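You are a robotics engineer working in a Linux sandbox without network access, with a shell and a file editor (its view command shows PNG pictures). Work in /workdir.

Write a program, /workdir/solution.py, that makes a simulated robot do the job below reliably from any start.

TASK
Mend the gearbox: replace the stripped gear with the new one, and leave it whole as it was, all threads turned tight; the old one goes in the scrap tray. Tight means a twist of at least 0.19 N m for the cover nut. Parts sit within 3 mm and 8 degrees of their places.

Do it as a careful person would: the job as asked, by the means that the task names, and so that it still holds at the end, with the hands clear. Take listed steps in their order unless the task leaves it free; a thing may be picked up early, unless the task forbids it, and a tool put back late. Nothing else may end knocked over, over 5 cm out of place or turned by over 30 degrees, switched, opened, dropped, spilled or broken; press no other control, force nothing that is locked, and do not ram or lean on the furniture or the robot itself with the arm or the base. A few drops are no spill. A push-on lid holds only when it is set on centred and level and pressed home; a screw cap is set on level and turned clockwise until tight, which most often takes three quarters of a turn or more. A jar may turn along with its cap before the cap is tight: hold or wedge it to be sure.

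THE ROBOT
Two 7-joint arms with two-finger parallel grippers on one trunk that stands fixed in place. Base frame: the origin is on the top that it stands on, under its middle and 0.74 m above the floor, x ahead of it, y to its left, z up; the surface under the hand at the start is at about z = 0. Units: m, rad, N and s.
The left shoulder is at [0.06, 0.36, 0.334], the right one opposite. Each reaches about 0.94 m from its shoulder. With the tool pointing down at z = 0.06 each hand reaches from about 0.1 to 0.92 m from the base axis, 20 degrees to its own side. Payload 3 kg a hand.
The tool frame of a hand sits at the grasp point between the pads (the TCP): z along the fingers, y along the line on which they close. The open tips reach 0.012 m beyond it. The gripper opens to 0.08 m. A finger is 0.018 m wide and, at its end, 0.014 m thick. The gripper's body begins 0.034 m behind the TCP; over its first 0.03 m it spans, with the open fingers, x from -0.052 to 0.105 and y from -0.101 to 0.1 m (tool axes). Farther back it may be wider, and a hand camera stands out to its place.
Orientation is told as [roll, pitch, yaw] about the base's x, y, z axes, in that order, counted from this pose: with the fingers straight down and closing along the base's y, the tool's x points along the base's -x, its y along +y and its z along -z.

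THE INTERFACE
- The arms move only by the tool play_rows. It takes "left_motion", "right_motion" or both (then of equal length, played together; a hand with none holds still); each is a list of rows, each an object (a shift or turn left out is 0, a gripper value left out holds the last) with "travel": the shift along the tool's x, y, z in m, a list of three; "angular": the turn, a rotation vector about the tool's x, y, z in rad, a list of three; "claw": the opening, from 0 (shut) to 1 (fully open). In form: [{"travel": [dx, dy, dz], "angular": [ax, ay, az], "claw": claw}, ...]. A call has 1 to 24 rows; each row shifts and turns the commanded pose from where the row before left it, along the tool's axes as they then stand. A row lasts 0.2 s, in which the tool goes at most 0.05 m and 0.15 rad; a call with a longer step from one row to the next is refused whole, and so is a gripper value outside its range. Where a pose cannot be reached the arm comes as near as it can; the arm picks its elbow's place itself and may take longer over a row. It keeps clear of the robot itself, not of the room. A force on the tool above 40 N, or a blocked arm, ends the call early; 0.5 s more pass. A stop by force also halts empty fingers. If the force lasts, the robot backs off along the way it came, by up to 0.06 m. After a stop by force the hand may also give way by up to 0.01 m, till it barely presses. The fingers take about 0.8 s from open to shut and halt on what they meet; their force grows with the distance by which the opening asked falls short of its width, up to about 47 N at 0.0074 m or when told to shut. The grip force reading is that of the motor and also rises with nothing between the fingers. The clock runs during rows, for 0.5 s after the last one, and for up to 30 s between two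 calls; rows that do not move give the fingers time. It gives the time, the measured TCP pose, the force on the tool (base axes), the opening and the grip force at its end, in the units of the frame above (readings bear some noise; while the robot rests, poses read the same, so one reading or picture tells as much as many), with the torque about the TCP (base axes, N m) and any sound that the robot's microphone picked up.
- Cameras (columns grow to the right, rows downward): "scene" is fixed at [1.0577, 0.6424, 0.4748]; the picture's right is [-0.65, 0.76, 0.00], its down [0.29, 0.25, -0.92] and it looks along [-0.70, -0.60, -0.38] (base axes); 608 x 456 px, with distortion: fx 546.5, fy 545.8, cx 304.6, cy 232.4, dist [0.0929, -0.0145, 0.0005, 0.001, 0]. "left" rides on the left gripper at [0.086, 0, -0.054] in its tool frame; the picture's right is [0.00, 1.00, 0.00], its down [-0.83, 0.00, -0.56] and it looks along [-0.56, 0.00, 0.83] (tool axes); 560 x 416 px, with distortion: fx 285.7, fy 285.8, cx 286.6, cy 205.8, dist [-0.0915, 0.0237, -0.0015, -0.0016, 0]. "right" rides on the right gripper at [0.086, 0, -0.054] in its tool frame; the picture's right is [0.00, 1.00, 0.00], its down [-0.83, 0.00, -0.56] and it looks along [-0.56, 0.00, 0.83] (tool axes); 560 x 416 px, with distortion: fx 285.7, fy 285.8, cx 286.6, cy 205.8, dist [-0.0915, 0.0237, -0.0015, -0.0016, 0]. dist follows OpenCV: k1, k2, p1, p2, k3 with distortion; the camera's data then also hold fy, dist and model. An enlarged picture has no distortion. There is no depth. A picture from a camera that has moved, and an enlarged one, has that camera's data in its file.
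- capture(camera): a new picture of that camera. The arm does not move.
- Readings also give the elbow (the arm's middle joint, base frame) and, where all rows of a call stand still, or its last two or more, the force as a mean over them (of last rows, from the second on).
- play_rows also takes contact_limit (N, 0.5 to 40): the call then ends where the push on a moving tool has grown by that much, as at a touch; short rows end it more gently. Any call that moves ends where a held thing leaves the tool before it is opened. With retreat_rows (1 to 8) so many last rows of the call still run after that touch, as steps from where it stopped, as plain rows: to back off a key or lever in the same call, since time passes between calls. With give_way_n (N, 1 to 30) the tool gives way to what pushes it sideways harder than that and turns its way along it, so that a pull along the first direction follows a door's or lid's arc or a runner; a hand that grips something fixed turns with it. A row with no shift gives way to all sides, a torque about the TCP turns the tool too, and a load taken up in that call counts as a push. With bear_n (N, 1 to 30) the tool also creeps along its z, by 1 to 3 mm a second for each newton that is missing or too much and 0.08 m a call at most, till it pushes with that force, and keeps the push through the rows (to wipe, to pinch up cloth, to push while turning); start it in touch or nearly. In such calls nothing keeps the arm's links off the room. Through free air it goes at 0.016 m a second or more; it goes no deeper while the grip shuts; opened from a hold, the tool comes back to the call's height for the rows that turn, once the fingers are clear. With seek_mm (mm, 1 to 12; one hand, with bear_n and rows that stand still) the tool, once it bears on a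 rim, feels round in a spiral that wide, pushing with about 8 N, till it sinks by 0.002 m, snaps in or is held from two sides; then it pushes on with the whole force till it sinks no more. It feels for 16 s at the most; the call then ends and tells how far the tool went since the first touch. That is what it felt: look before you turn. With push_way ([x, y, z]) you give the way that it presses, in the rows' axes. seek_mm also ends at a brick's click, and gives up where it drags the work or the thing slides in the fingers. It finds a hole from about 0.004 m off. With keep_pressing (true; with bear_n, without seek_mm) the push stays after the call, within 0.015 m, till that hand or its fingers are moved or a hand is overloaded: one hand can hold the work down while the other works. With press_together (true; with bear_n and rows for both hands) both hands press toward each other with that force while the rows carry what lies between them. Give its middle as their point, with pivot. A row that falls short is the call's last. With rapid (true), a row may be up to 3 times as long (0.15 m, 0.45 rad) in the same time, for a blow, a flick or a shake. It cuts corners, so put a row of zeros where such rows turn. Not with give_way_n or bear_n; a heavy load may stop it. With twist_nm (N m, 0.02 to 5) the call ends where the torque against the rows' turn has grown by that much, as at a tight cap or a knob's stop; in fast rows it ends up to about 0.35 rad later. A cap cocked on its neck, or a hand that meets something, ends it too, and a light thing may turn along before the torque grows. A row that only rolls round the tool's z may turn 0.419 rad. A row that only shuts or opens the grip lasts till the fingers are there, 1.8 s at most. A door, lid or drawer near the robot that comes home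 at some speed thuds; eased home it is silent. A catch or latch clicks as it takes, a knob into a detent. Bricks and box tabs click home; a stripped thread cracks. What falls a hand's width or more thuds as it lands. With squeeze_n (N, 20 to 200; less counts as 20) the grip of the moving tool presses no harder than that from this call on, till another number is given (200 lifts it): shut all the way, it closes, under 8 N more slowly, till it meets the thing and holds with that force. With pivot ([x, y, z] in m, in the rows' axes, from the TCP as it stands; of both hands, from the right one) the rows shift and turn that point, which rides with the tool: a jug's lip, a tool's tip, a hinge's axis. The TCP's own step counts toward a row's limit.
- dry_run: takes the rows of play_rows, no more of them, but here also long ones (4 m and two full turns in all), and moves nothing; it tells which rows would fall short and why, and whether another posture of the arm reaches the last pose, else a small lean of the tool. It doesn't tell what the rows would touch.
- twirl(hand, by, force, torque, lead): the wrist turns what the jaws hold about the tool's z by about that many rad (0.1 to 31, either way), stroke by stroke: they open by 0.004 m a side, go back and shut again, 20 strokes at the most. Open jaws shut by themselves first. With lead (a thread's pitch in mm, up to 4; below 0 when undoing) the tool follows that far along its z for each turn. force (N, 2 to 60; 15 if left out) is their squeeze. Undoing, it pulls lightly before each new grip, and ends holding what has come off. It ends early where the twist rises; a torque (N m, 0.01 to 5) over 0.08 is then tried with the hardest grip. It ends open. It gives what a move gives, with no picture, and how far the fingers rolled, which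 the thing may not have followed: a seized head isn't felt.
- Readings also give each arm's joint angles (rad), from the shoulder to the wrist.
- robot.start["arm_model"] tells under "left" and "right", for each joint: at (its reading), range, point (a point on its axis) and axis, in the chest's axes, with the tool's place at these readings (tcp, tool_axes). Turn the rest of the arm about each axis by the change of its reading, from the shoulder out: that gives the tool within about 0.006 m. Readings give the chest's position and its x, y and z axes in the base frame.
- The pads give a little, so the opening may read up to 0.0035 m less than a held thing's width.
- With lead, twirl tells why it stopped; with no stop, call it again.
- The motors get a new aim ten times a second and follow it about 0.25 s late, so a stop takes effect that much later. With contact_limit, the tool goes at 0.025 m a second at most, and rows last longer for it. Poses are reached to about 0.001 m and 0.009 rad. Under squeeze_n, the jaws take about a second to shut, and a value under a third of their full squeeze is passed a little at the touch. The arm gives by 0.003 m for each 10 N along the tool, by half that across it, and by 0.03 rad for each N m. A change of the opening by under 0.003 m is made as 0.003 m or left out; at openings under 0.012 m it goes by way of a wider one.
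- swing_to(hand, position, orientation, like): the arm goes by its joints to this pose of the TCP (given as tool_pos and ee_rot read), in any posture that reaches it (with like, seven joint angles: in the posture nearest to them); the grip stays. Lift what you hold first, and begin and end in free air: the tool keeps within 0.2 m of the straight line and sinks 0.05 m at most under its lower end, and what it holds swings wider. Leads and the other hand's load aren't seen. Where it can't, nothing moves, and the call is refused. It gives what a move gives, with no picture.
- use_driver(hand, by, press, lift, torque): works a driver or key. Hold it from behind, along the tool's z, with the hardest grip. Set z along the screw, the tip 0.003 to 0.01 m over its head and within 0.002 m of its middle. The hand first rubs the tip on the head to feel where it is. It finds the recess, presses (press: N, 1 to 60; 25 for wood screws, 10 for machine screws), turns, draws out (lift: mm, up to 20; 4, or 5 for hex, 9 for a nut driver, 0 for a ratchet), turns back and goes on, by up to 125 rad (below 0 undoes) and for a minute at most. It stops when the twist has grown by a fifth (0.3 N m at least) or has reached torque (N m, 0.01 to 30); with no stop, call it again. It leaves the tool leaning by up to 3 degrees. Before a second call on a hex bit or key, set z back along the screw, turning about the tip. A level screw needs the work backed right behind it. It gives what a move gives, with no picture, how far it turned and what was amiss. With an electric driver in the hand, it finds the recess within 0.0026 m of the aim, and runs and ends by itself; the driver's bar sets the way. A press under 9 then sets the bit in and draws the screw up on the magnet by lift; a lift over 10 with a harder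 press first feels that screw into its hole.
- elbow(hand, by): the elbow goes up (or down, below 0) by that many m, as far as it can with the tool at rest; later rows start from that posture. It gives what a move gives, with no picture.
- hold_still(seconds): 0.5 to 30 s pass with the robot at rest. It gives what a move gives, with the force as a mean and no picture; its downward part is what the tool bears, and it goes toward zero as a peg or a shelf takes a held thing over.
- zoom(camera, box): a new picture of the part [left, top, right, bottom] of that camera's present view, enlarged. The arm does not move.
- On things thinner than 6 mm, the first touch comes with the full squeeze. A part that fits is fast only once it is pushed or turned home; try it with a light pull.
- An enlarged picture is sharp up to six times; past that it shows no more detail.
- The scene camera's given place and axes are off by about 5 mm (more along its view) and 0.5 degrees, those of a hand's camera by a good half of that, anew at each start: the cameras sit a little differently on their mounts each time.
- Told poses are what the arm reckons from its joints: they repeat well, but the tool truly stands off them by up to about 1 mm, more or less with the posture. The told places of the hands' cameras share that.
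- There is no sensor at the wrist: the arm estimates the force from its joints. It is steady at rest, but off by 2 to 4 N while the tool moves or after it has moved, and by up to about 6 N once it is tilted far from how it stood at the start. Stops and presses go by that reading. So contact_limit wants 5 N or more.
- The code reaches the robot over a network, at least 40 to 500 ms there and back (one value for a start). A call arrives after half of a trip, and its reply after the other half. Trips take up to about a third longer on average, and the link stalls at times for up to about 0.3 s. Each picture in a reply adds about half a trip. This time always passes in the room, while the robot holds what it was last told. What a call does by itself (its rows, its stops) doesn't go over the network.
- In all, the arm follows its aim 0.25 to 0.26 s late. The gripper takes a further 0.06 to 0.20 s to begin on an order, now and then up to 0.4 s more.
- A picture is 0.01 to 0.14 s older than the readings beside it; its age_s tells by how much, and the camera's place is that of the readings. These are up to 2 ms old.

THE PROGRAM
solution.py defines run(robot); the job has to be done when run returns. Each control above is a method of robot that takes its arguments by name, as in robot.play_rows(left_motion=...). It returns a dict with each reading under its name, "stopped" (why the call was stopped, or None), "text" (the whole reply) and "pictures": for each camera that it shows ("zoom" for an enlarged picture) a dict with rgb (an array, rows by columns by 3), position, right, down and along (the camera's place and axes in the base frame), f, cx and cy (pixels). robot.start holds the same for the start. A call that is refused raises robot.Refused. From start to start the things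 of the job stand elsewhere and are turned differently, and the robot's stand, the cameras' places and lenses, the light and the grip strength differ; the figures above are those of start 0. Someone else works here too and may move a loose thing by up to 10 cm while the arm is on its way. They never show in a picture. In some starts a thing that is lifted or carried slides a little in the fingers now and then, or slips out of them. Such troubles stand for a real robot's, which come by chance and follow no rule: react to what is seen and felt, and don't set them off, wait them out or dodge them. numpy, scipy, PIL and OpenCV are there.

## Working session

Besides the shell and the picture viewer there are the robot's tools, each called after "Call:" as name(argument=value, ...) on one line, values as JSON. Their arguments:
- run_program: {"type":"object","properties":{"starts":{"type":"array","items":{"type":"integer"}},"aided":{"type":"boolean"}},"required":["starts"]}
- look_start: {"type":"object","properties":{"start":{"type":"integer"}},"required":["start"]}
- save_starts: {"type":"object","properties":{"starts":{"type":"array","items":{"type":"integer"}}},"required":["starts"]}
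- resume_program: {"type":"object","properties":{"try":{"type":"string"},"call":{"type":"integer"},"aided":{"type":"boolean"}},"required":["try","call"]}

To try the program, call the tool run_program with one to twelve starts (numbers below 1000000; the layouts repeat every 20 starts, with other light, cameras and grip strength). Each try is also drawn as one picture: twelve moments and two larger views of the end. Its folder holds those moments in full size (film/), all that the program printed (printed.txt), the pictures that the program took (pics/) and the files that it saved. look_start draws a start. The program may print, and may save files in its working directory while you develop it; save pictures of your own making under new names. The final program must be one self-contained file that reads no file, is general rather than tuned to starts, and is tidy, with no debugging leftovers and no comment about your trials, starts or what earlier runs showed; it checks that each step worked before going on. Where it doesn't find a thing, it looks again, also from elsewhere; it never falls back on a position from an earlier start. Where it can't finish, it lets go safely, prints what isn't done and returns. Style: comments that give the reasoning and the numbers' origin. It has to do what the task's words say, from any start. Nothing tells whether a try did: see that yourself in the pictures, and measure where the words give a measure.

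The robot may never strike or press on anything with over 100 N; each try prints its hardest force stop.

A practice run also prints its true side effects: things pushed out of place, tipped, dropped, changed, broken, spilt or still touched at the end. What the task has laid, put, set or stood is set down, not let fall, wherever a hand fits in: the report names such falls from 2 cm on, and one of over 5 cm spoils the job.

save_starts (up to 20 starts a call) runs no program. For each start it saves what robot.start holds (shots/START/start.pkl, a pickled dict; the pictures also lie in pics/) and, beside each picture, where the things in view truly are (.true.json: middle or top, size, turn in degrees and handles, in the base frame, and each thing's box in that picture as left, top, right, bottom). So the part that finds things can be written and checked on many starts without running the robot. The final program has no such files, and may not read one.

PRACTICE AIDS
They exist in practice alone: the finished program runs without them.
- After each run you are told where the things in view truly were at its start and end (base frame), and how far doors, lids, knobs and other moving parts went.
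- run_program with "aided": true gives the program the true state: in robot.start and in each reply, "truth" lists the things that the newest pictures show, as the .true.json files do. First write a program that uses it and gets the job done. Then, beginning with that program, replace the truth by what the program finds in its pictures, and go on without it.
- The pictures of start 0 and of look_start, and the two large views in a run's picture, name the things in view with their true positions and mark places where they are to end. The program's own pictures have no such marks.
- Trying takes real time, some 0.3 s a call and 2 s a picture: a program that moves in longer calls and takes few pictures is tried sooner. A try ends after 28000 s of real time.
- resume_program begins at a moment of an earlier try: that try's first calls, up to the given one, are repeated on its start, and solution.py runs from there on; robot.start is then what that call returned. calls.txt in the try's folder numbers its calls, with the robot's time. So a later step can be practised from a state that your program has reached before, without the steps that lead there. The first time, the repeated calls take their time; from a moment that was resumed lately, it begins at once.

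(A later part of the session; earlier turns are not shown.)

```bash
cd /workdir; wc -l src/*.py; cat src/60_job.py
```

```text
   76 src/10_geom.py
  104 src/20_shapes.py
  126 src/30_parts.py
  222 src/40_vision.py
  100 src/45_find.py
  198 src/50_arm.py
  526 src/60_job.py
 1352 total
# --------------------------------------------------------------------------------------
# The job
# --------------------------------------------------------------------------------------

HOVER = 0.045           # this far over a grip, the part is in the middle of the hand's picture
PITCH = 1 * MM          # of the studs' thread; a nut runs six turns on it
STROKE = math.radians(300)      # the last joint's range allows this much at a time
TIGHT = 0.32            # N m: well over the 0.19 asked, and under the 0.55 at which the pads slip
# Hand poses (x, y, yaw) from which the bench is seen from all sides.
LOOKOUTS = [(0.47, 0.12, 0.0), (0.5, 0.12, -math.pi), (0.62, 0.2, -1.6), (0.65, 0.04, 1.2), (0.76, 0.15, -math.pi)]


def meshing(seat, teeth, pinion):
    """The seat's pose, turned so that a wheel on it has a gap where the pinion has a tooth."""
    line = math.atan2(*(pinion - seat)[1::-1, 3])
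    phase = (heading(pinion) - line - math.pi) * PINION_TEETH
    return pose(seat[:3, 3], about_z(line + (math.pi - phase) / teeth))


def around(point, radius):
    return point + radius * np.vstack([np.eye(3), -np.eye(3)])


class Job:
    def __init__(self, robot):
        self.robot, self.arm = robot, Arm(robot, "left")
        self.frame, self.tray, self.cover, self.output = frame(), tray(), cover(), output_gear()
        self.old, self.new = middle_gear("stripped gear", BROWN, 0.75), middle_gear("new gear", GREY)
        self.nuts = [nut("first nut"), nut("second nut")]
        self.seats = {self.cover: COVER_SEAT, self.output: OUTPUT_SEAT, self.old: MIDDLE_SEAT,
                      self.new: MIDDLE_SEAT, **dict(zip(self.nuts, NUT_SEATS))}
        self.fitted = set(self.seats) - {self.new}      # the parts that are in the gearbox
        self.pinions = {}                               # for a gear: the pinion that it must mesh with, in the frame
        self.side_view = None
        self.bare = np.zeros(BENCH.shape[:2], bool)     # where the board was bare when last seen
        self.board_colour = None
        self.fence = np.zeros((0, 3))                   # points that keep the hand off the leaflet

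    def others(self, part):
        return [p for p in (self.frame, self.tray, *self.seats) if p is not part and p.T is not None]

    # ---- Looking ---------------------------------------------------------------------

    def look_out(self, near=None, first=0):
        """Wide views: from above a given place, if there is one, then from all round."""
        stations = [tool_down([x, y, 0.3], yaw) for x, y, yaw in LOOKOUTS[first:] + LOOKOUTS[:first]]
        if near is not None:
            x, y, _ = near - 0.04 * about_z(facing(pose(near)))[:, 0]
            stations.insert(0, with_wrist([x, max(y, -0.02), 0.26], 0))
        for station in stations:
            self.arm.travel(eased(station), 0.08)
            yield self.arm.look()

    def search(self, part, views, floors=(BOARD / 2,)):
        """Finds a part in the first of the wide views that shows it."""
        others = self.others(part)
        for wide in views:
            for floor in floors:
                for spot in colour_spots(wide, part, floor + part.middle[2], others, 3):
                    close = self.arm.look(around(spot, 1.6 * part.radius))
                    score, T = find(close, part, spot, floor, others)
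                    if score > part.enough:
                        part.T = T
                        return
        raise Trouble(f"the {part.name} is nowhere to be seen")

    def see(self, part, freedom=FREE):
        """Measures a part near where it is thought to be. Returns whether it is there."""
        view = self.arm.look(carry(part.T, part.corners + 4 * MM * np.sign(part.corners - part.middle)))
        score, T = refine([view], part, part.T, freedom, 2.5 * MM, self.others(part))
        if score > part.enough:
            part.T = T
        return score > part.enough

    def see_held(self):
        """Measures how the part sits in the fingers now. Returns whether that could be seen."""
        part = self.arm.held
        view = self.arm.look(around(part.centre(), part.radius + 5 * MM))
        # If it has slid, it has most likely slid down.
        for slid in (0, 4, 8):
            score, T = refine([view], part, shifted(part.T, -slid * MM * UP), FREE, 2 * MM, [])
            if score > part.enough:
                part.T = T
                self.arm.hold(part)
                return True
        return False

    def see_frame(self):
        """Measures the frame, which stands loose and creeps under small pushes."""
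        view = self.arm.look(carry(self.frame.T, self.frame.corners))
        others = self.others(self.frame)
        score, T = refine([view], self.frame, self.frame.T, FLAT, 2.5 * MM, others)
        if score < self.frame.enough:
            return None
        # One view is vague along its line of sight; the one from the side makes up for that while it holds.
        if self.side_view and np.linalg.norm((T - self.frame.T)[:3, 3]) < 0.7 * MM:
            body = Body(FRAME, T)
            fit([view, self.side_view], body, FLAT, 1 * MM, others)
            T = body.T
        self.place_frame(T)
        return view

    def place_frame(self, T):
        for part in self.fitted:
            part.T = T @ (self.seats[part] if part.T is None else inverse(self.frame.T) @ part.T)
        self.frame.T = T

    def find_gearbox(self, views):
        """Finds the frame with all that is in it."""
        box = gearbox([(part, self.seats[part]) for part in self.fitted])
        held = [self.arm.held] if self.arm.held else []
        for view in views:
            for spot in colour_spots(view, box, BOARD + box.middle[2], held, 2):
                score, T = find(view, box, spot, BOARD, held)
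                if score > box.enough:
                    # Its two ends are much alike. Once it is known which is which, they don't swap.
                    angle = heading(T)
                    if self.frame.T is not None:
                        angle = heading(self.frame.T) + wrap(angle - heading(self.frame.T), math.pi)
                    self.place_frame(pose([*T[:2, 3], BOARD], about_z(angle)))
                    self.side_view = None
                    return
        raise Trouble("the gearbox is nowhere to be seen")

    def survey(self):
        """Finds the things, and the camera's true place on the hand."""
        right = Arm(self.robot, "right")
        right.go(shifted(right.aim, UP * (0.45 - right.aim[2, 3])), tool_down([0.45, -0.3, 0.45], 0), step=0.045)
        if not any(self.calibrate(self.look_out(first=first)) for first in range(3)):
            raise Trouble("the pictures of the gearbox don't agree")
        self.search(self.new, self.noting(self.look_out()))
        self.search(self.tray, self.noting(self.look_out(first=1)), [BOARD])
        # The leaflet stands just behind the board's right edge, and leans away from it.
        edge = np.percentile(BENCH[self.bare][:, 1], 0.5) - 0.015
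        self.fence = np.array([(x, edge - 0.3 * z, z) for x in np.arange(0.1, 1, 0.01) for z in np.arange(0, 0.3, 0.01)])

    def calibrate(self, wide_views):
        """Finds the gearbox and turns the camera round it: whatever then seems to move is the mount's
        error. It also learns grey from the cover. Returns whether the pictures agreed."""
        self.find_gearbox(wide_views)
        box = gearbox([(part, self.seats[part]) for part in self.fitted])
        box.T = self.frame.T
        views = [self.arm.look(carry(box.T, box.corners))]
        for angle in np.linspace(WRIST_HIGH - 0.3, WRIST_LOW + 0.3, 4):
            self.arm.travel(with_wrist([*box.T[:2, 3], 0.2], angle))
            views.append(self.arm.look(carry(box.T, box.corners)))
        mount = calibrate(views, [find(v, box, box.centre(), BOARD, [], [box.T[:3, :3]])[1] for v in views], box)
        # Only the boss on the cover, which is off centre, tells the gearbox's ends apart.
        score, T = max(((match(views, Body(COVER[1:], T @ COVER_SEAT)), T)
                        for T in (box.T, box.T @ pose(R=about_z(math.pi)))), key=lambda found: found[0])
        if min(score, match(views, box)) < box.enough:
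            return False
        self.place_frame(refine(views, box, T, FLAT, 1 * MM, [], shakes=0)[1])
        plate = carry(T, [(x * MM, y * MM, 90 * MM) for x in (-55, -45, 30, 40, 50) for y in (-12, 0, 12)])
        grey = np.median(np.vstack([view.sample(view.rgb, plate) for view in views]), axis=0)
        self.arm.mount, self.arm.cast = mount, grey / grey.mean()
        ring = carry(T, along_outline(slab(230, 130, 20) * MM, 5 * MM)[0] @ np.eye(3)[:2])
        board = np.median(np.vstack([view.sample(view.rgb, ring, [box]) for view in views]), axis=0) / self.arm.cast
        self.board_colour = board / board.sum()
        return True

    def note_board(self, view):
        """Notes where the view shows bare board: coloured as round the gearbox, and as light as its surroundings."""
        others, colours = self.others(None), view.colours()
        light = cv2.GaussianBlur(view.rgb[..., 1], (0, 0), 1)
        even = np.abs(light / (cv2.medianBlur(light, 61) + 1.0) - 1) < 0.25
        bare = on_bench(view, even & (likeness(colours, self.board_colour) > 0.5), BOARD, others) > 0.9
        self.bare = np.where(on_bench(view, view.valid, BOARD, others) > 0.9, bare, self.bare)

    def noting(self, views):
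        for view in views:
            self.note_board(view)
            yield view

    def inspect(self):
        """Looks into the gearbox from the side, and measures the frame."""
        for _ in range(3):
            sides = [tool_down([*self.frame.T[:2, 3], CARRY], heading(self.frame.T) + a) for a in (-1.57, 1.57)]
            self.arm.travel(min(sides, key=lambda T: abs(wrist_angle(T) + 0.8)), 0.06)
            self.side_view = None
            self.side_view = self.see_frame()
            if self.side_view:
                return
            self.find_gearbox(self.look_out(self.frame.centre()))
        raise Trouble("the frame can't be measured")

    # ---- Choosing poses --------------------------------------------------------------

    def room(self, T, opening, part):
        """The hand's clearance at T from everything but the part."""
        return clearance(T, opening, np.vstack([self.fence] + [carry(p.T, p.corners) for p in self.others(part)]))

    def handiest(self, tools, opening, part):
        """Of these tool poses, one in reach and with room that leans and turns the hand least; or None."""
        best = (math.inf, None)
        for T in tools:
            wrist, tilt = wrist_angle(T), math.pi - lean(T)
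            cost = 0.1 * abs(wrist - wrist_angle(self.arm.aim)) + 3 * tilt
            if cost < best[0] and WRIST_LOW <= wrist <= WRIST_HIGH and in_reach(T) and in_reach(shifted(T, HOVER * UP)):
                room = self.room(T, opening, part)
                cost += max(0, 1 - room / (15 * MM)) * 3
                if room > 3 * MM and cost < best[0]:
                    best = cost, T
        return best[1]

    def grasp_for(self, part):
        """The tool pose at which to take a part that stands more or less upright."""
        if part in self.nuts and part in self.fitted:
            return with_wrist(carry(part.T, part.grip), WRIST_LOW + 0.03)
        # Small measured leans are the measurement's own error.
        T = part.T if lean(part.T) > 0.06 else pose(part.T[:3, 3], about_z(heading(part.T)))
        yaws = np.linspace(0, 2 * math.pi, 24 if part.teeth else 2, endpoint=False)
        # A hand that leans about the line of its pads dips a fingertip's corner, 9 mm from that line.
        tools = [T @ pose(part.grip + 9 * MM * abs(math.sin(dip)) * UP, about_z(yaw) @ TOOL_DOWN @ spin([0, dip, 0]))
                 for dip in np.radians([0, -10, 10, -20, 20, -30, 30]) for yaw in yaws]
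        grasp = self.handiest(tools, part.width + 16 * MM, part)
        if grasp is None:
            raise Trouble(f"there is no room for the hand at the {part.name}")
        return grasp

    def parking(self):
        """The tool pose that stands the held part on bare board, near the gearbox but out of the way."""
        part = self.arm.held
        margin = cv2.distanceTransform(self.bare.astype(np.uint8), cv2.DIST_L2, 5) * CELL
        spots = BENCH[::4, ::4][margin[::4, ::4] > 0.03]
        upright = shortest_turn(part.T[:3, 2], UP) @ part.T[:3, :3]
        taken = KDTree(np.vstack([carry(p.T, p.corners)[:, :2] for p in self.others(part)]))
        for spot in sorted(spots, key=lambda s: np.linalg.norm(s - self.frame.T[:2, 3])):
            tools = []
            for turn in np.radians(np.arange(0, 360, 30)):
                T = pose([*spot, BOARD], about_z(turn) @ upright)
                outline = carry(T, part.corners[::3])[:, :2]
                cells = np.round((outline - BENCH[0, 0]) / CELL).astype(int).clip(0, np.array(margin.shape) - 1)
                # 5 cm between the parts lets the open fingers in at any of them.
                if margin[cells[:, 0], cells[:, 1]].min() > 0.015 and taken.query(outline)[0].min() > 0.05:
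                    tools.append(T @ inverse(self.arm.in_hand))
            tool = self.handiest([T for T in tools if self.room(T, 0.04, part) > 0.015], 0.04, part)
            if tool is not None:
                return tool
        raise Trouble(f"there is no free place for the {part.name}")

    # ---- Taking and putting down -----------------------------------------------------

    def approach(self, part):
        """Brings the open hand over the part, wherever that is by now. Returns the grasp."""
        for _ in range(6):
            hover = shifted(self.grasp_for(part), HOVER * UP)
            self.arm.travel(hover, part.width + 16 * MM)
            if self.see(part, FLAT if part in self.fitted else FREE):
                grasp = self.grasp_for(part)
                if np.linalg.norm((grasp - hover)[:2, 3]) < 0.01 and np.abs((grasp - hover)[:3, :3]).max() < 0.3:
                    return grasp
            elif part in self.fitted:
                self.find_gearbox(self.look_out(self.frame.centre()))
            else:
                self.search(part, self.look_out(part.centre()))
        raise Trouble(f"the {part.name} can't be measured")

    def take(self, part):
        """Grips the part and lifts it clear."""
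        for _ in range(4):
            grasp = self.approach(part)
            self.arm.go(shifted(grasp, 0.025 * UP))
            self.arm.feel(grasp, 4 * MM, 2 * TOUCH)
            if self.arm.at[2, 3] - grasp[2, 3] < 3 * MM:
                self.arm.shut(200 if part in self.nuts else SQUEEZE)
                if abs(self.arm.opening - part.width) < 3.5 * MM:
                    break
                self.arm.open(part.width + 16 * MM)
            self.arm.go(shifted(self.arm.aim, HOVER * UP), step=SLOW)
        else:
            raise Trouble(f"the {part.name} can't be gripped")
        if part in self.nuts and part in self.fitted:
            self.unscrew(part)
        self.arm.hold(part)
        # A part in the gearbox comes straight up till its foot is over the studs' tips.
        rise = BOARD + 107 * MM - part.T[2, 3] if part in self.fitted else 0.02
        self.fitted.discard(part)
        clear = shifted(self.arm.aim, rise * UP)
        for _ in range(3):
            if not self.arm.feel(clear, 4 * MM, 2 * TOUCH):
                return
            self.arm.feel(shifted(self.arm.aim, -3 * MM * UP))
        raise Trouble(f"the {part.name} is stuck")

    def unscrew(self, part):
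        """Turns the gripped nut off its stud, and ends holding it."""
        for stroke in range(14):
            self.arm.roll(-STROKE, -PITCH * STROKE / (2 * math.pi), 0.4)
            # Eight strokes are more than the thread's six turns. A nut that is free follows a light pull.
            if stroke >= 7:
                low = self.arm.aim
                self.arm.feel(shifted(low, 3 * MM * UP), 1 * MM)
                if self.arm.at[2, 3] - low[2, 3] > 2.3 * MM:
                    part.T = self.arm.at @ pose(R=TOOL_DOWN) @ pose(-part.grip)
                    return
                self.arm.play(self.arm.rows_to(low, CREEP))
            self.arm.open(part.width + 9 * MM)
            self.arm.roll(STROKE, 0, 0.4)
            self.arm.shut()
        raise Trouble(f"the {part.name} doesn't come off")

    def set_down(self, tool, floor):
        """Lowers the held part to that tool pose till it stands on the floor, and lets go.
        Returns False, and still holds the part, if something is in the way."""
        part, above = self.arm.held, self.arm.aim
        self.see_held()
        tool = shifted(tool, UP * (floor - carry(tool @ self.arm.in_hand, part.corners)[:, 2].min()))
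        # The mat is 11 mm below the board, should the part have missed that.
        if not self.arm.feel(shifted(tool, 5 * MM * UP), 4 * MM) and not self.arm.feel(shifted(tool, -16 * MM * UP)):
            raise Trouble(f"the {part.name} finds nothing to stand on")
        if self.arm.at[2, 3] - tool[2, 3] > 4 * MM:
            self.arm.go(above, step=SLOW)
            return False
        self.let_go()
        if lean(part.T) > 0.03:         # it has dropped back onto its foot
            part.T = pose([*part.T[:2, 3], floor], about_z(heading(part.T)))
        if not self.see(part):
            self.search(part, self.look_out(part.centre()))
        return True

    def let_go(self):
        self.arm.open(self.arm.opening + 16 * MM)
        self.arm.go(eased(shifted(self.arm.aim, HOVER * UP)), step=SLOW)

    def park(self):
        """Stands the held part on the board."""
        part, tool = self.arm.held, self.parking()
        self.arm.travel(shifted(tool, HOVER * UP))
        if self.set_down(tool, BOARD):
            return True
        self.bare &= np.linalg.norm(BENCH - tool[:2, 3], axis=2) > part.radius
        return False

    def scrap(self):
        """Stands the held part in the tray."""
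        part = self.arm.held
        for _ in range(4):
            spot = self.tray.T[:3, 3] + 0.01 * about_z(facing(self.tray.T))[:, 0]       # a little easier to reach
            self.arm.travel(eased(with_wrist([*spot[:2], 0.12], 0)))
            was = self.tray.T
            if not self.see(self.tray):
                self.search(self.tray, self.look_out(self.tray.centre()), [BOARD])
            elif np.linalg.norm((self.tray.T - was)[:2, 3]) < 0.005:
                floor = BOARD + 4 * MM
                tool = eased(with_wrist([*spot[:2], floor + part.grip[2]], 0))
                return self.set_down(tool, floor) and self.in_tray(part)
        raise Trouble("the scrap tray can't be measured")

    def in_tray(self, part):
        return (np.abs(carry(inverse(self.tray.T), part.centre())) < [0.05, 0.04, 0.035]).all()

    # ---- Putting together ------------------------------------------------------------

    def seat_tool(self, part):
        """The tool pose that puts the held part on its seat."""
        seat = self.frame.T @ self.seats[part]
        if part in self.nuts:
            return with_wrist(carry(seat, part.grip), WRIST_HIGH - 0.03)
        if part in self.pinions:
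            seat = meshing(seat, part.teeth, self.frame.T @ self.pinions[part])
        turns = np.linspace(0, 2 * math.pi, part.teeth or 1, endpoint=False)
        return self.handiest([seat @ pose(R=about_z(a)) @ inverse(self.arm.in_hand) for a in turns],
                             part.width + 16 * MM, part)

    def sits_true(self, part):
        """Whether the held part hangs as it was gripped, near enough to be fitted."""
        in_hand = self.arm.in_hand
        off = carry(in_hand, part.grip)
        return lean(in_hand) > math.pi - 0.07 and abs(off[2]) < 5 * MM and (part not in self.nuts or math.hypot(*off[:2]) < 1.5 * MM)

    def over_seat(self, part):
        """Brings the held part to 9 mm over the studs' tips, in line with its seat. Returns the tool
        pose on the seat, or None if the part must be gripped afresh."""
        for _ in range(3):
            tool = self.seat_tool(part)
            if tool is None:
                break
            # Right under the cover, the frame would be hidden from the camera.
            self.arm.travel(shifted(tool, [0, 0.07 * (part is self.cover), CARRY - tool[2, 3]]))
            if not self.see_frame():
                self.find_gearbox(self.look_out(self.frame.centre()))
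                continue
            tool = self.seat_tool(part) if self.see_held() and self.sits_true(part) else None
            if tool is not None:
                self.arm.travel(shifted(tool, UP * (107 * MM - self.seats[part][2, 3])))
            return tool
        return None

    def fit_in(self):
        """Lowers the held gear or cover onto its seat."""
        part = self.arm.held
        tool = self.over_seat(part)
        if tool is None:
            self.park()
            return False
        above = self.arm.aim
        # Should tooth land on tooth, the gear is turned by quarters of a tooth.
        for quarter in (0, 1, -1, 2) if part.teeth else (0,):
            turned = pose(tool[:3, 3], about_z(quarter * math.pi / 2 / (part.teeth or 1)) @ tool[:3, :3])
            if quarter:
                self.arm.go(shifted(turned, UP * (self.arm.aim[2, 3] + 3 * MM - tool[2, 3])), step=SLOW)
            self.arm.feel(shifted(turned, -4 * MM * UP))
            short = self.arm.at[2, 3] - tool[2, 3]
            if short < 1.5 * MM:
                self.let_go()
                self.fitted.add(part)
                return self.is_seated(part)
            if short > 12 * MM:         # more than the teeth are high: it has missed its shaft
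                break
        self.arm.feel(above, 4 * MM, 2 * TOUCH)
        return False

    def is_seated(self, part):
        self.inspect()
        if not self.see(part, LEVEL):
            return False
        off = inverse(self.frame.T @ self.seats[part]) @ part.T
        return np.linalg.norm(off[:3, 3]) < 1.5 * MM and (part.teeth > 0 or abs(heading(off)) < 0.05)

    def see_pinion(self, gear, shape, T):
        """Notes how the pinion at T stands, with which the gear will have to mesh."""
        view = self.arm.look(around(carry(T, [0, 0, shape[0].z1]), 0.018))
        others = [Body([prism for prism in p.shape if prism.rims], p.T) for p in self.others(None)]
        self.pinions[gear] = inverse(self.frame.T) @ tooth_phase([view], shape, T, others)[1]

    def screw_on(self):
        """Sets the held nut on its stud and turns it tight."""
        part = self.arm.held
        tool = self.over_seat(part)
        if tool is None:
            self.park()
            return False
        # The nut slips 4 mm over the stud's point, and rests on the thread 6 mm above its seat.
        above = self.arm.aim
        self.arm.feel(tool, 1 * MM)
        if (part.T - self.frame.T @ self.seats[part])[2, 3] > 8 * MM:
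            self.arm.go(above, step=SLOW)
            return False
        self.fitted.add(part)
        advance = PITCH * STROKE / (2 * math.pi)
        for stroke in range(12):
            # The nut can't reach its seat in the first six strokes. After them it turns slowly, since the stop comes late.
            if stroke < 6:
                self.arm.roll(STROKE, advance + (0.5 * MM if stroke == 0 else 0), 0.4)
            elif self.arm.roll(STROKE, advance, 0.08, twist_nm=0.2) and self.tighten(part):
                self.arm.go(shifted(self.arm.aim, HOVER * UP), step=SLOW)
                part.T = self.frame.T @ self.seats[part]
                return self.is_seated(part)
            self.arm.open(part.width + 9 * MM)
            self.arm.roll(self.arm.wrist - WRIST_HIGH, 0, 0.4)
            self.arm.shut(200 if stroke >= 5 else SQUEEZE)
        raise Trouble(f"the {part.name} doesn't come tight")

    def tighten(self, part):
        """Turns the gripped nut on in small steps. Returns whether it then took the twist of TIGHT.
        The torque reading has a drifting zero, so the twist is what it drops by when the fingers open."""
        for extra in (0.1, 0.2, 0.3):
            self.arm.roll(extra, 0, 0.05)
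            loaded = self.arm.steady_twist()
            self.arm.open(part.width + 9 * MM)
            twist = abs(loaded - self.arm.steady_twist())
            if twist > TIGHT:
                return True
            if self.arm.wrist < WRIST_LOW + 0.15:
                break
            self.arm.shut(200)
        return False

    # ---- The steps -------------------------------------------------------------------

    def bring(self, part, put):
        """Takes the part and puts it away with put, which tells whether that worked."""
        for _ in range(6):
            try:
                if self.arm.held is None:
                    self.take(part)
                if put():
                    return
            except Slipped:
                print(f"The {part.name} has slipped out of the fingers.")
                self.search(part, self.look_out(part.centre()))
        raise Trouble(f"the {part.name} won't go to its place")

    def fit_new_gear(self):
        self.inspect()
        self.see_pinion(self.new, MOTOR_PINION, self.frame.T @ pose([MOTOR_SHAFT * MM, 0, 0]))
        self.bring(self.new, self.fit_in)

    def fit_output_gear(self):
        self.see_pinion(self.output, MIDDLE_PINION, self.new.T)
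        self.bring(self.output, self.fit_in)

    def steps(self):
        return [("find the things", self.survey),
                *[(f"take the {n.name} off", lambda n=n: self.bring(n, self.park)) for n in self.nuts],
                ("take the cover off", lambda: self.bring(self.cover, self.park)),
                ("take the output gear out", lambda: self.bring(self.output, self.park)),
                ("put the stripped gear in the tray", lambda: self.bring(self.old, self.scrap)),
                ("fit the new gear", self.fit_new_gear),
                ("fit the output gear", self.fit_output_gear),
                ("fit the cover", lambda: self.bring(self.cover, self.fit_in)),
                *[(f"screw the {n.name} tight", lambda n=n: self.bring(n, self.screw_on)) for n in self.nuts]]

    def withdraw(self):
        """Puts down whatever is still held, and takes the hand clear."""
        with contextlib.suppress(Trouble, Slipped, self.robot.Refused):
            if self.arm.held:
                self.park()
        with contextlib.suppress(Trouble, Slipped, self.robot.Refused):
            if not self.arm.held:
                self.arm.open(self.arm.opening + 10 * MM)
            self.arm.go(eased(shifted(self.arm.aim, UP * (0.28 - self.arm.aim[2, 3]))))


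def run(robot):
    job = Job(robot)
    steps = job.steps()
    for done, (name, step) in enumerate(steps):
        try:
            step()
        except (Trouble, robot.Refused) as why:
            print(f"Stopped, because {why}. Not done: {'; '.join(name for name, _ in steps[done:])}.")
            break
        print(f"Done: {name}.")
    job.withdraw()
```

```bash
cd /workdir; cat src/50_arm.py; cat src/30_parts.py
```

```text
# --------------------------------------------------------------------------------------
# The arms
# --------------------------------------------------------------------------------------

class Trouble(Exception):
    """The job can't go on."""


class Slipped(Exception):
    """The part has left the fingers."""


# From the arm's model: the left shoulder, and the last joint's range (-3.65 to 2.08) less 0.2.
SHOULDER = np.array([0.06, 0.36, 0.334])
WRIST_LOW, WRIST_HIGH = -3.45, 1.88
CARRY = 0.165           # TCP height at which the longest held part clears the studs by 2 cm
SQUEEZE = 40            # N; holds every part, and all of them are rigid
TOUCH = 6               # N; just over what the force reading drifts by in a move
SLOW, CREEP = 0.02, 2 * MM      # steps of a row; at CREEP the late stop adds only some 8 N to a touch


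def facing(T):
    """The bearing of a tool pose from the left shoulder."""
    return math.atan2(T[1, 3] - SHOULDER[1], T[0, 3] - SHOULDER[0])


def tool_down(p, yaw):
    return pose(p, about_z(yaw) @ TOOL_DOWN)


def with_wrist(p, angle):
    """The tool straight down at p, with the last joint at that angle."""
    return tool_down(p, facing(pose(p)) + angle)


def wrist_angle(T):
    """What the last joint reads with the tool at T, pointing more or less down."""
    middle = (WRIST_LOW + WRIST_HIGH) / 2
    yaw = heading(pose(R=shortest_turn(T[:3, 2], -UP) @ T[:3, :3] @ TOOL_DOWN))
    return middle + wrap(yaw - facing(T) - middle)


def in_reach(T):
    """The wrist lies 0.207 m behind the TCP and 0.088 m off the tool's axis; the elbow's
    range lets it be 0.20 to 0.72 m from the shoulder."""
    out = T[:3, 3] - 0.207 * T[:3, 2] - SHOULDER
    return 0.22 < np.linalg.norm(out - 0.088 * unit(out - out @ T[:3, 2] * T[:3, 2])) < 0.705


def eased(T):
    """T, leant towards or away from the shoulder by as little as brings it into reach."""
    across = about_z(facing(T))[:, 1]
    for degrees in sorted(range(-36, 37, 2), key=abs):
        leant = pose(T[:3, 3], spin(across * math.radians(degrees)) @ T[:3, :3])
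        if in_reach(leant):
            return leant
    raise Trouble("a place is out of the arm's reach")


def clearance(T, opening, points):
    """The least distance from the hand at T to these points. The hand is taken as boxes in mm:
    fingertip, knuckle, body and what lies behind it, alike on both sides of y."""
    w = opening / MM / 2
    low = np.array([(-10, w - 2, -10), (-12, w, -34), (-52, -101, -64), (-70, -105, -250)]) * MM
    high = np.array([(10, w + 17, 12), (12, w + 42, -10), (105, 101, -34), (115, 105, -64)]) * MM
    q = carry(inverse(T), points)
    q[:, 1] = np.abs(q[:, 1])
    gaps = np.linalg.norm(np.maximum(np.maximum(low[:, None] - q, q - high[:, None]), 0), axis=2)
    corners = np.array([(x, y, h[2]) for l, h in zip(low, high) for x in (l[0], h[0]) for y in (-h[1], h[1])])
    heights = carry(T, corners)[:, 2]
    # The fingertips may come down close to the board, where a part is low.
    return min(gaps.min(), heights[4:].min() - BOARD, heights[:4].min() - TABLE + 6 * MM)


class Arm:
    """One arm with its gripper and camera. at is the measured pose of the TCP, aim the commanded one."""

    def __init__(self, robot, side):
        self.robot, self.side = robot, side
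        self.held, self.in_hand = None, None        # the part in the fingers, and its pose in the tool frame
        self.mount, self.cast = MOUNT, np.ones(3)
        self.lens = robot.start["pictures"][side]
        self.read(robot.start)
        self.aim = self.at

    def read(self, reply):
        readings = {name: reply[f"{self.side}_{name}"] for name in
                    ("tool_pos", "ee_rot", "wrist_torque", "gripper_width", "joint angles")}
        self.at = pose(readings["tool_pos"], Rotation.from_euler("xyz", readings["ee_rot"]).as_matrix() @ TOOL_DOWN)
        self.twist = readings["wrist_torque"][2]
        self.opening, self.wrist = readings["gripper_width"], readings["joint angles"][6]
        if self.held:
            self.held.T = self.at @ self.in_hand

    def play(self, rows, **options):
        """Plays the rows. Returns whether they were stopped."""
        stopped = False
        while rows and not stopped:
            reply = self.robot.play_rows(**{f"{self.side}_motion": rows[:24]}, **options)
            self.read(reply)
            rows, stopped = rows[24:], bool(reply["stopped"])
        if stopped:
            # The next rows count from where the tool got to. Fingers that have lost a part shut meanwhile.
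            self.read(self.robot.play_rows(**{f"{self.side}_motion": [{}] * 3}))
            self.aim = self.at
        if self.held and self.opening < 5 * MM:
            self.held = None
            raise Slipped
        return stopped

    def row(self, goal):
        """One row from the aim to the goal. Shifts count in whole tenths of a millimetre,
        so the aim keeps track of the rounding and the next row makes up for it."""
        step = inverse(self.aim) @ goal
        travel, angular = step[:3, 3].round(4), turn_vector(step[:3, :3]).round(3)
        self.aim = self.aim @ pose(travel, spin(angular))
        return {"travel": travel.tolist(), "angular": angular.tolist()}

    def rows_to(self, goal, step):
        """Rows along a straight line to the goal. The wrist turns the way that its range allows."""
        start = self.aim
        swing = turn_vector(shortest_turn(start[:3, 2], goal[:3, 2]))
        roll = heading(inverse(pose(R=spin(swing) @ start[:3, :3])) @ goal)
        expected = wrist_angle(start) + facing(start) - wrist_angle(goal) - facing(goal)
        roll = expected + wrap(roll - expected)
        shift = goal[:3, 3] - start[:3, 3]
        count = max(1, math.ceil(np.linalg.norm(shift) / step), math.ceil(math.hypot(*swing, roll) / 0.14))
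        return [self.row(pose(start[:3, 3] + s * shift, spin(s * swing) @ start[:3, :3] @ about_z(s * roll)))
                for s in np.linspace(0, 1, count + 1)[1:]]

    def go(self, *goals, step=0.035, opening=None):
        """Moves through free air by way of the goals, and checks that the tool has arrived."""
        for _ in range(3):
            # Still rows keep the corners square, and let the arm settle before its pose is read.
            rows = [row for goal in goals for row in self.rows_to(goal, step) + [{}]] + [{}]
            if opening is not None and not self.held:
                rows[0]["claw"] = min(opening / 0.08, 1.0)
            if self.play(rows):
                raise Trouble("the arm has met something on its way")
            off = inverse(self.aim) @ self.at
            if np.linalg.norm(off[:3, 3]) < 2 * MM and np.linalg.norm(turn_vector(off[:3, :3])) < 0.03:
                # Each move ends some 0.3 mm off at random, so only half of what is seen counts as drift.
                self.aim = self.aim @ pose(off[:3, 3] / 2, spin(turn_vector(off[:3, :3]) / 2))
                return
            self.aim, goals = self.at, goals[-1:]
        raise Trouble("the arm can't get to a place")

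    def travel(self, goal, opening=None):
        """Goes up, across above everything on the bench, and down to the goal."""
        if np.linalg.norm((goal - self.aim)[:2, 3]) < 0.015 and abs(wrist_angle(goal) - wrist_angle(self.aim)) < 0.3:
            return self.go(goal, opening=opening)
        over = [eased(shifted(T, UP * (CARRY - T[2, 3]))) for T in (self.aim, goal) if T[2, 3] < CARRY - 3 * MM]
        self.go(*over, goal, opening=opening)

    def feel(self, goal, step=CREEP, limit=TOUCH):
        """Moves towards the goal till the tool touches something. Returns whether it did."""
        return self.play(self.rows_to(goal, step) + [{}], contact_limit=limit)

    def roll(self, angle, sink, rate, **options):
        """Turns the tool about its own axis at rate (rad a row) while it advances by sink."""
        start, shares = self.aim, np.linspace(0, 1, math.ceil(abs(angle) / rate) + 1)[1:]
        return self.play([self.row(start @ pose([0, 0, s * sink], about_z(s * angle))) for s in shares], **options)

    def shut(self, squeeze=SQUEEZE):
        self.play([{"claw": 0.0}], squeeze_n=squeeze)

    def open(self, opening):
        self.held = None
        self.play([{"claw": min(opening / 0.08, 1.0)}])

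    def hold(self, part):
        self.held, self.in_hand = part, inverse(self.at) @ part.T

    def steady_twist(self):
        """The torque about the vertical, as a mean over two seconds."""
        self.read(self.robot.hold_still(seconds=2))
        return self.twist

    def look(self, points=None):
        """A view from the hand's camera, enlarged round these points if there are any."""
        size, box = np.array(self.lens["rgb"].shape[1::-1]), None
        if points is not None:
            q = carry(inverse(self.at @ self.mount), points)
            ray = (q[:, :2] / np.maximum(q[:, 2:], 0.02)).clip(-1.2, 1.2)
            ray *= 1 + self.lens["dist"][0] * (ray ** 2).sum(1, keepdims=True)
            px = (ray * self.lens["f"] + [self.lens["cx"], self.lens["cy"]]).clip(0, size)
            share = max(1.15 * (np.ptp(px, axis=0) / size).max(), 1 / 6)     # past six times there is no more detail
            corner = ((px.min(0) + px.max(0) - share * size) / 2).clip(0, size * (1 - share))
            box = np.r_[corner, corner + share * size].astype(int).tolist() if share < 0.9 else None
        reply = self.robot.zoom(camera=self.side, box=box) if box else self.robot.capture(camera=self.side)
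        view = View(reply["pictures"]["zoom" if box else self.side])
        # The picture's axes give the tool's turn more finely than the readings do.
        view.tool = pose(self.at[:3, 3], view.tool[:3, :3])
        view.T, view.cast = view.tool @ self.mount, self.cast
        view.masks = [Body(hand_shape(self.opening), view.tool @ HAND_AXES)]
        return view


# --------------------------------------------------------------------------------------
# The kit. Sizes come from close-up pictures of it. The frame's x points to the motor's end.
# --------------------------------------------------------------------------------------

TABLE, BOARD = 0.0, 11 * MM                 # heights of the mat and of the kit's board on it
STUDS = (-74.1, 74.1)                       # places along the frame
OUTPUT_SHAFT, MIDDLE_SHAFT, MOTOR_SHAFT = -27.0, 9.35, 44.0
PINION_TEETH = 10
PINION = cog(PINION_TEETH, [(7.74, 1.45), (9.4, 1.29), (10.4, 1.06), (11.67, 0.45)])
MIDDLE_WHEEL = cog(24, [(21.66, 1.45), (23.4, 1.37), (24.5, 1.08), (25.72, 0.41)])
OUTPUT_WHEEL = cog(26, [(23.61, 1.38), (25.4, 1.29), (26.5, 1.03), (27.67, 0.40)])
KNOB = cog(12, [(11.45, 2.9), (12.05, 2.1), (12.45, 1.0)])

FRAME = [Prism(slab(200, 100, 10), 0, 10, 3), Prism(slab(168.3, 64.5, 1), 44.9, 46.4, 3),
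         Prism(circle(6, MIDDLE_SHAFT), 46.4, 49.3, 1.5, "tu"), Prism(circle(6, OUTPUT_SHAFT), 46.4, 58.5, 1.5, "tu"),
         Prism(circle(2.95, MIDDLE_SHAFT), 49.3, 88, 1.5, "u"), Prism(circle(2.95, OUTPUT_SHAFT), 58.5, 88, 1.5, "u"),
         Prism(circle(11, MOTOR_SHAFT), 49, 57.5, rims="")]
for stud in STUDS:
    FRAME += [Prism(slab(15.5, 43.6, 2, stud), 10, 44.9, 3, "u"), Prism(slab(20, 43.9, 2, stud), 46.4, 82.7, 3, "tu"),
              Prism(slab(16, 39.9, 0.1, stud), 82.7, 84.7, 3, "t"), Prism(circle(3, stud), 84.7, 98, 1.5, "u")]
COVER = [Prism(slab(168, 43.8, 5), 0, 5, 2, "tb", [(circle(4.45, x), z) for x in STUDS for z in (0, 5)]
               + [(circle(4.3, x), 0) for x in (OUTPUT_SHAFT, MIDDLE_SHAFT)]),
         Prism(slab(59.5, 22.2, 8, -8.6), 5, 18.3, 3, "tu", [(circle(3.15, x), 18) for x in (OUTPUT_SHAFT, MIDDLE_SHAFT)])]
NUT = [Prism(circle(7.35), 0, 10.8, 1, "bu", [(circle(4), 0)]), Prism(KNOB, 10.8, 23.8, 1, "tbu", [(circle(4.3), 23.8)])]
MIDDLE_GEAR = [Prism(MIDDLE_WHEEL, 0, 7.6, 1, "tbu", [(circle(4), 0)]), Prism(circle(11), 7.6, 18, rims=""),
               Prism(circle(7.15), 18, 33.4, 1, "tu", [(circle(3.3), 33.4)])]
OUTPUT_GEAR = [Prism(OUTPUT_WHEEL, 0, 7.7, 1, "tbu", [(circle(4), 0)]), Prism(circle(10.5), 7.7, 23.9, 1, "tu", [(circle(3.35), 23.9)])]
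TRAY = [Prism(slab(120, 100, 1), 0, 26.3, 3, "tbu", [(slab(112, 92, 0.3), 26.3)], hollow=True)]
MOTOR_PINION = [Prism(PINION, 49, 57.5, 0.8, "t")]
MIDDLE_PINION = [Prism(PINION, 7.6, 18, 0.8, "t")]

# Seats: where the foot of each part sits in the frame.
NUT_SEATS = [pose([x * MM, 0, 91 * MM]) for x in STUDS]
COVER_SEAT = pose([0, 0, 85 * MM])
OUTPUT_SEAT = pose([OUTPUT_SHAFT * MM, 0, 59.5 * MM])
MIDDLE_SEAT = pose([MIDDLE_SHAFT * MM, 0, 50 * MM])


def plain(prism, x=0.0, z=0.0):
    """The prism with its teeth or lobes evened out, as it looks from afar; moved by x and z."""
    outline, radii = prism.outline / MM, np.linalg.norm(prism.outline, axis=1) / MM
    if radii.min() > 0.8 * radii.max() and len(radii) > 60:
        outline = circle(radii.mean())
    return Prism(outline + [x, 0], prism.z0 / MM + z, prism.z1 / MM + z, 3, prism.rims,
                 [(hole + [x, 0], height + z) for hole, height in prism.holes])


# Colours, as the shares of red, green and blue.
GREY, RED, BLUE = (0.333, 0.333, 0.333), (0.6, 0.235, 0.165), (0.17, 0.32, 0.51)
BROWN, YELLOW = (0.47, 0.325, 0.205), (0.47, 0.39, 0.14)


def leaning(*degrees):
    """Orientations of a round part whose axis leans by these angles, to any side."""
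    return [about_z(side) @ spin([0, math.radians(d), 0]) for d in degrees
            for side in np.linspace(0, 2 * math.pi, 1 + round(16 * math.sin(math.radians(d)) ** 0.6), endpoint=False)]


def turned(span, step, roll=0.0):
    return [about_z(math.radians(a)) @ spin([roll, 0, 0]) for a in np.arange(0, span, step)]


class Part(Body):
    """A thing of the job. teeth: how often it repeats round its axis; rests: the ways in which
    it may lie; grip: where the TCP takes it; width: how wide it is there; coloured: the least
    share of its picture that has its colour; enough: the least match that counts as seeing it."""

    def __init__(self, name, shape, colour, rests, teeth=0, grip=(0, 0, 0), width=0.0, coloured=0.25, enough=0.5):
        super().__init__(shape, None)
        self.name, self.colour, self.rests, self.teeth = name, np.array(colour), rests, teeth
        self.grip, self.width, self.coloured, self.enough = np.array(grip) * MM, width * MM, coloured, enough
        self.corners = np.vstack([np.c_[ring, np.full(len(ring), z)] for p in shape
                                  for ring in [along_outline(p.outline, 4 * MM)[0]] for z in (p.z0, p.z1)])
        self.middle = np.array([0, 0, self.corners[:, 2].max() / 2])
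        self.radius = np.linalg.norm(self.corners - self.middle, axis=1).max()

    def centre(self):
        return carry(self.T, self.middle)


# The TCP's height on each part leaves 2 mm or more between the fingertips and what is below
# them. Upside down, a gear leans on its hub at the angle given here.
def nut(name):
    return Part(name, NUT, GREY, leaning(0, 90, 180), 12, (0, 0, 19), 24.6)


def middle_gear(name, colour, teeth_left=1.0):
    return Part(name, MIDDLE_GEAR, colour, leaning(0, 18, 126), 24, (0, 0, 32.5), 14.0, enough=0.5 * teeth_left)


def output_gear():
    return Part("output gear", OUTPUT_GEAR, BLUE, leaning(0, 18, 136, 180), 26, (0, 0, 22.5), 20.5)


def cover():
    # It is held by its boss, over its centre of mass, so that it hangs level.
    return Part("cover", COVER, GREY, turned(360, 5) + turned(180, 5, math.pi), 0, (-4, 0, 20), 21.9)


# Many of the frame's edges are red on red, so less of it is borne out than of the small parts.
def frame():
    return Part("frame", FRAME, RED, [], enough=0.4)


def gearbox(fitted):
    """The frame and the (part, seat) pairs in it, as one thing."""
    shape = FRAME + [plain(prism, seat[0, 3] / MM, seat[2, 3] / MM) for part, seat in fitted for prism in part.shape]
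    # From above, the cover and the base plate leave only strips of the red frame in sight.
    return Part("gearbox", shape, RED, turned(360, 5), coloured=0.03, enough=0.4)


def tray():
    return Part("scrap tray", TRAY, YELLOW, turned(180, 5))


def hand_shape(opening):
    """The fingers and the gripper's body, as prisms along the tool's x (see HAND_AXES)."""
    w = opening / MM / 2
    finger = np.array([(-2.5, 13), (15, 13), (17, -8), (42, -36), (42, -45), (8, -45), (8, -22), (-2.5, -11)])
    return [Prism((finger + [w, 0]) * [side, 1], -11, 11, rims="") for side in (1, -1)] \
        + [Prism(slab(202, 37, 1, 0, -51.5), -52, 31, rims="")]


HAND_AXES = pose(R=[[0, 0, 1], [1, 0, 0], [0, 1, 0]])
```

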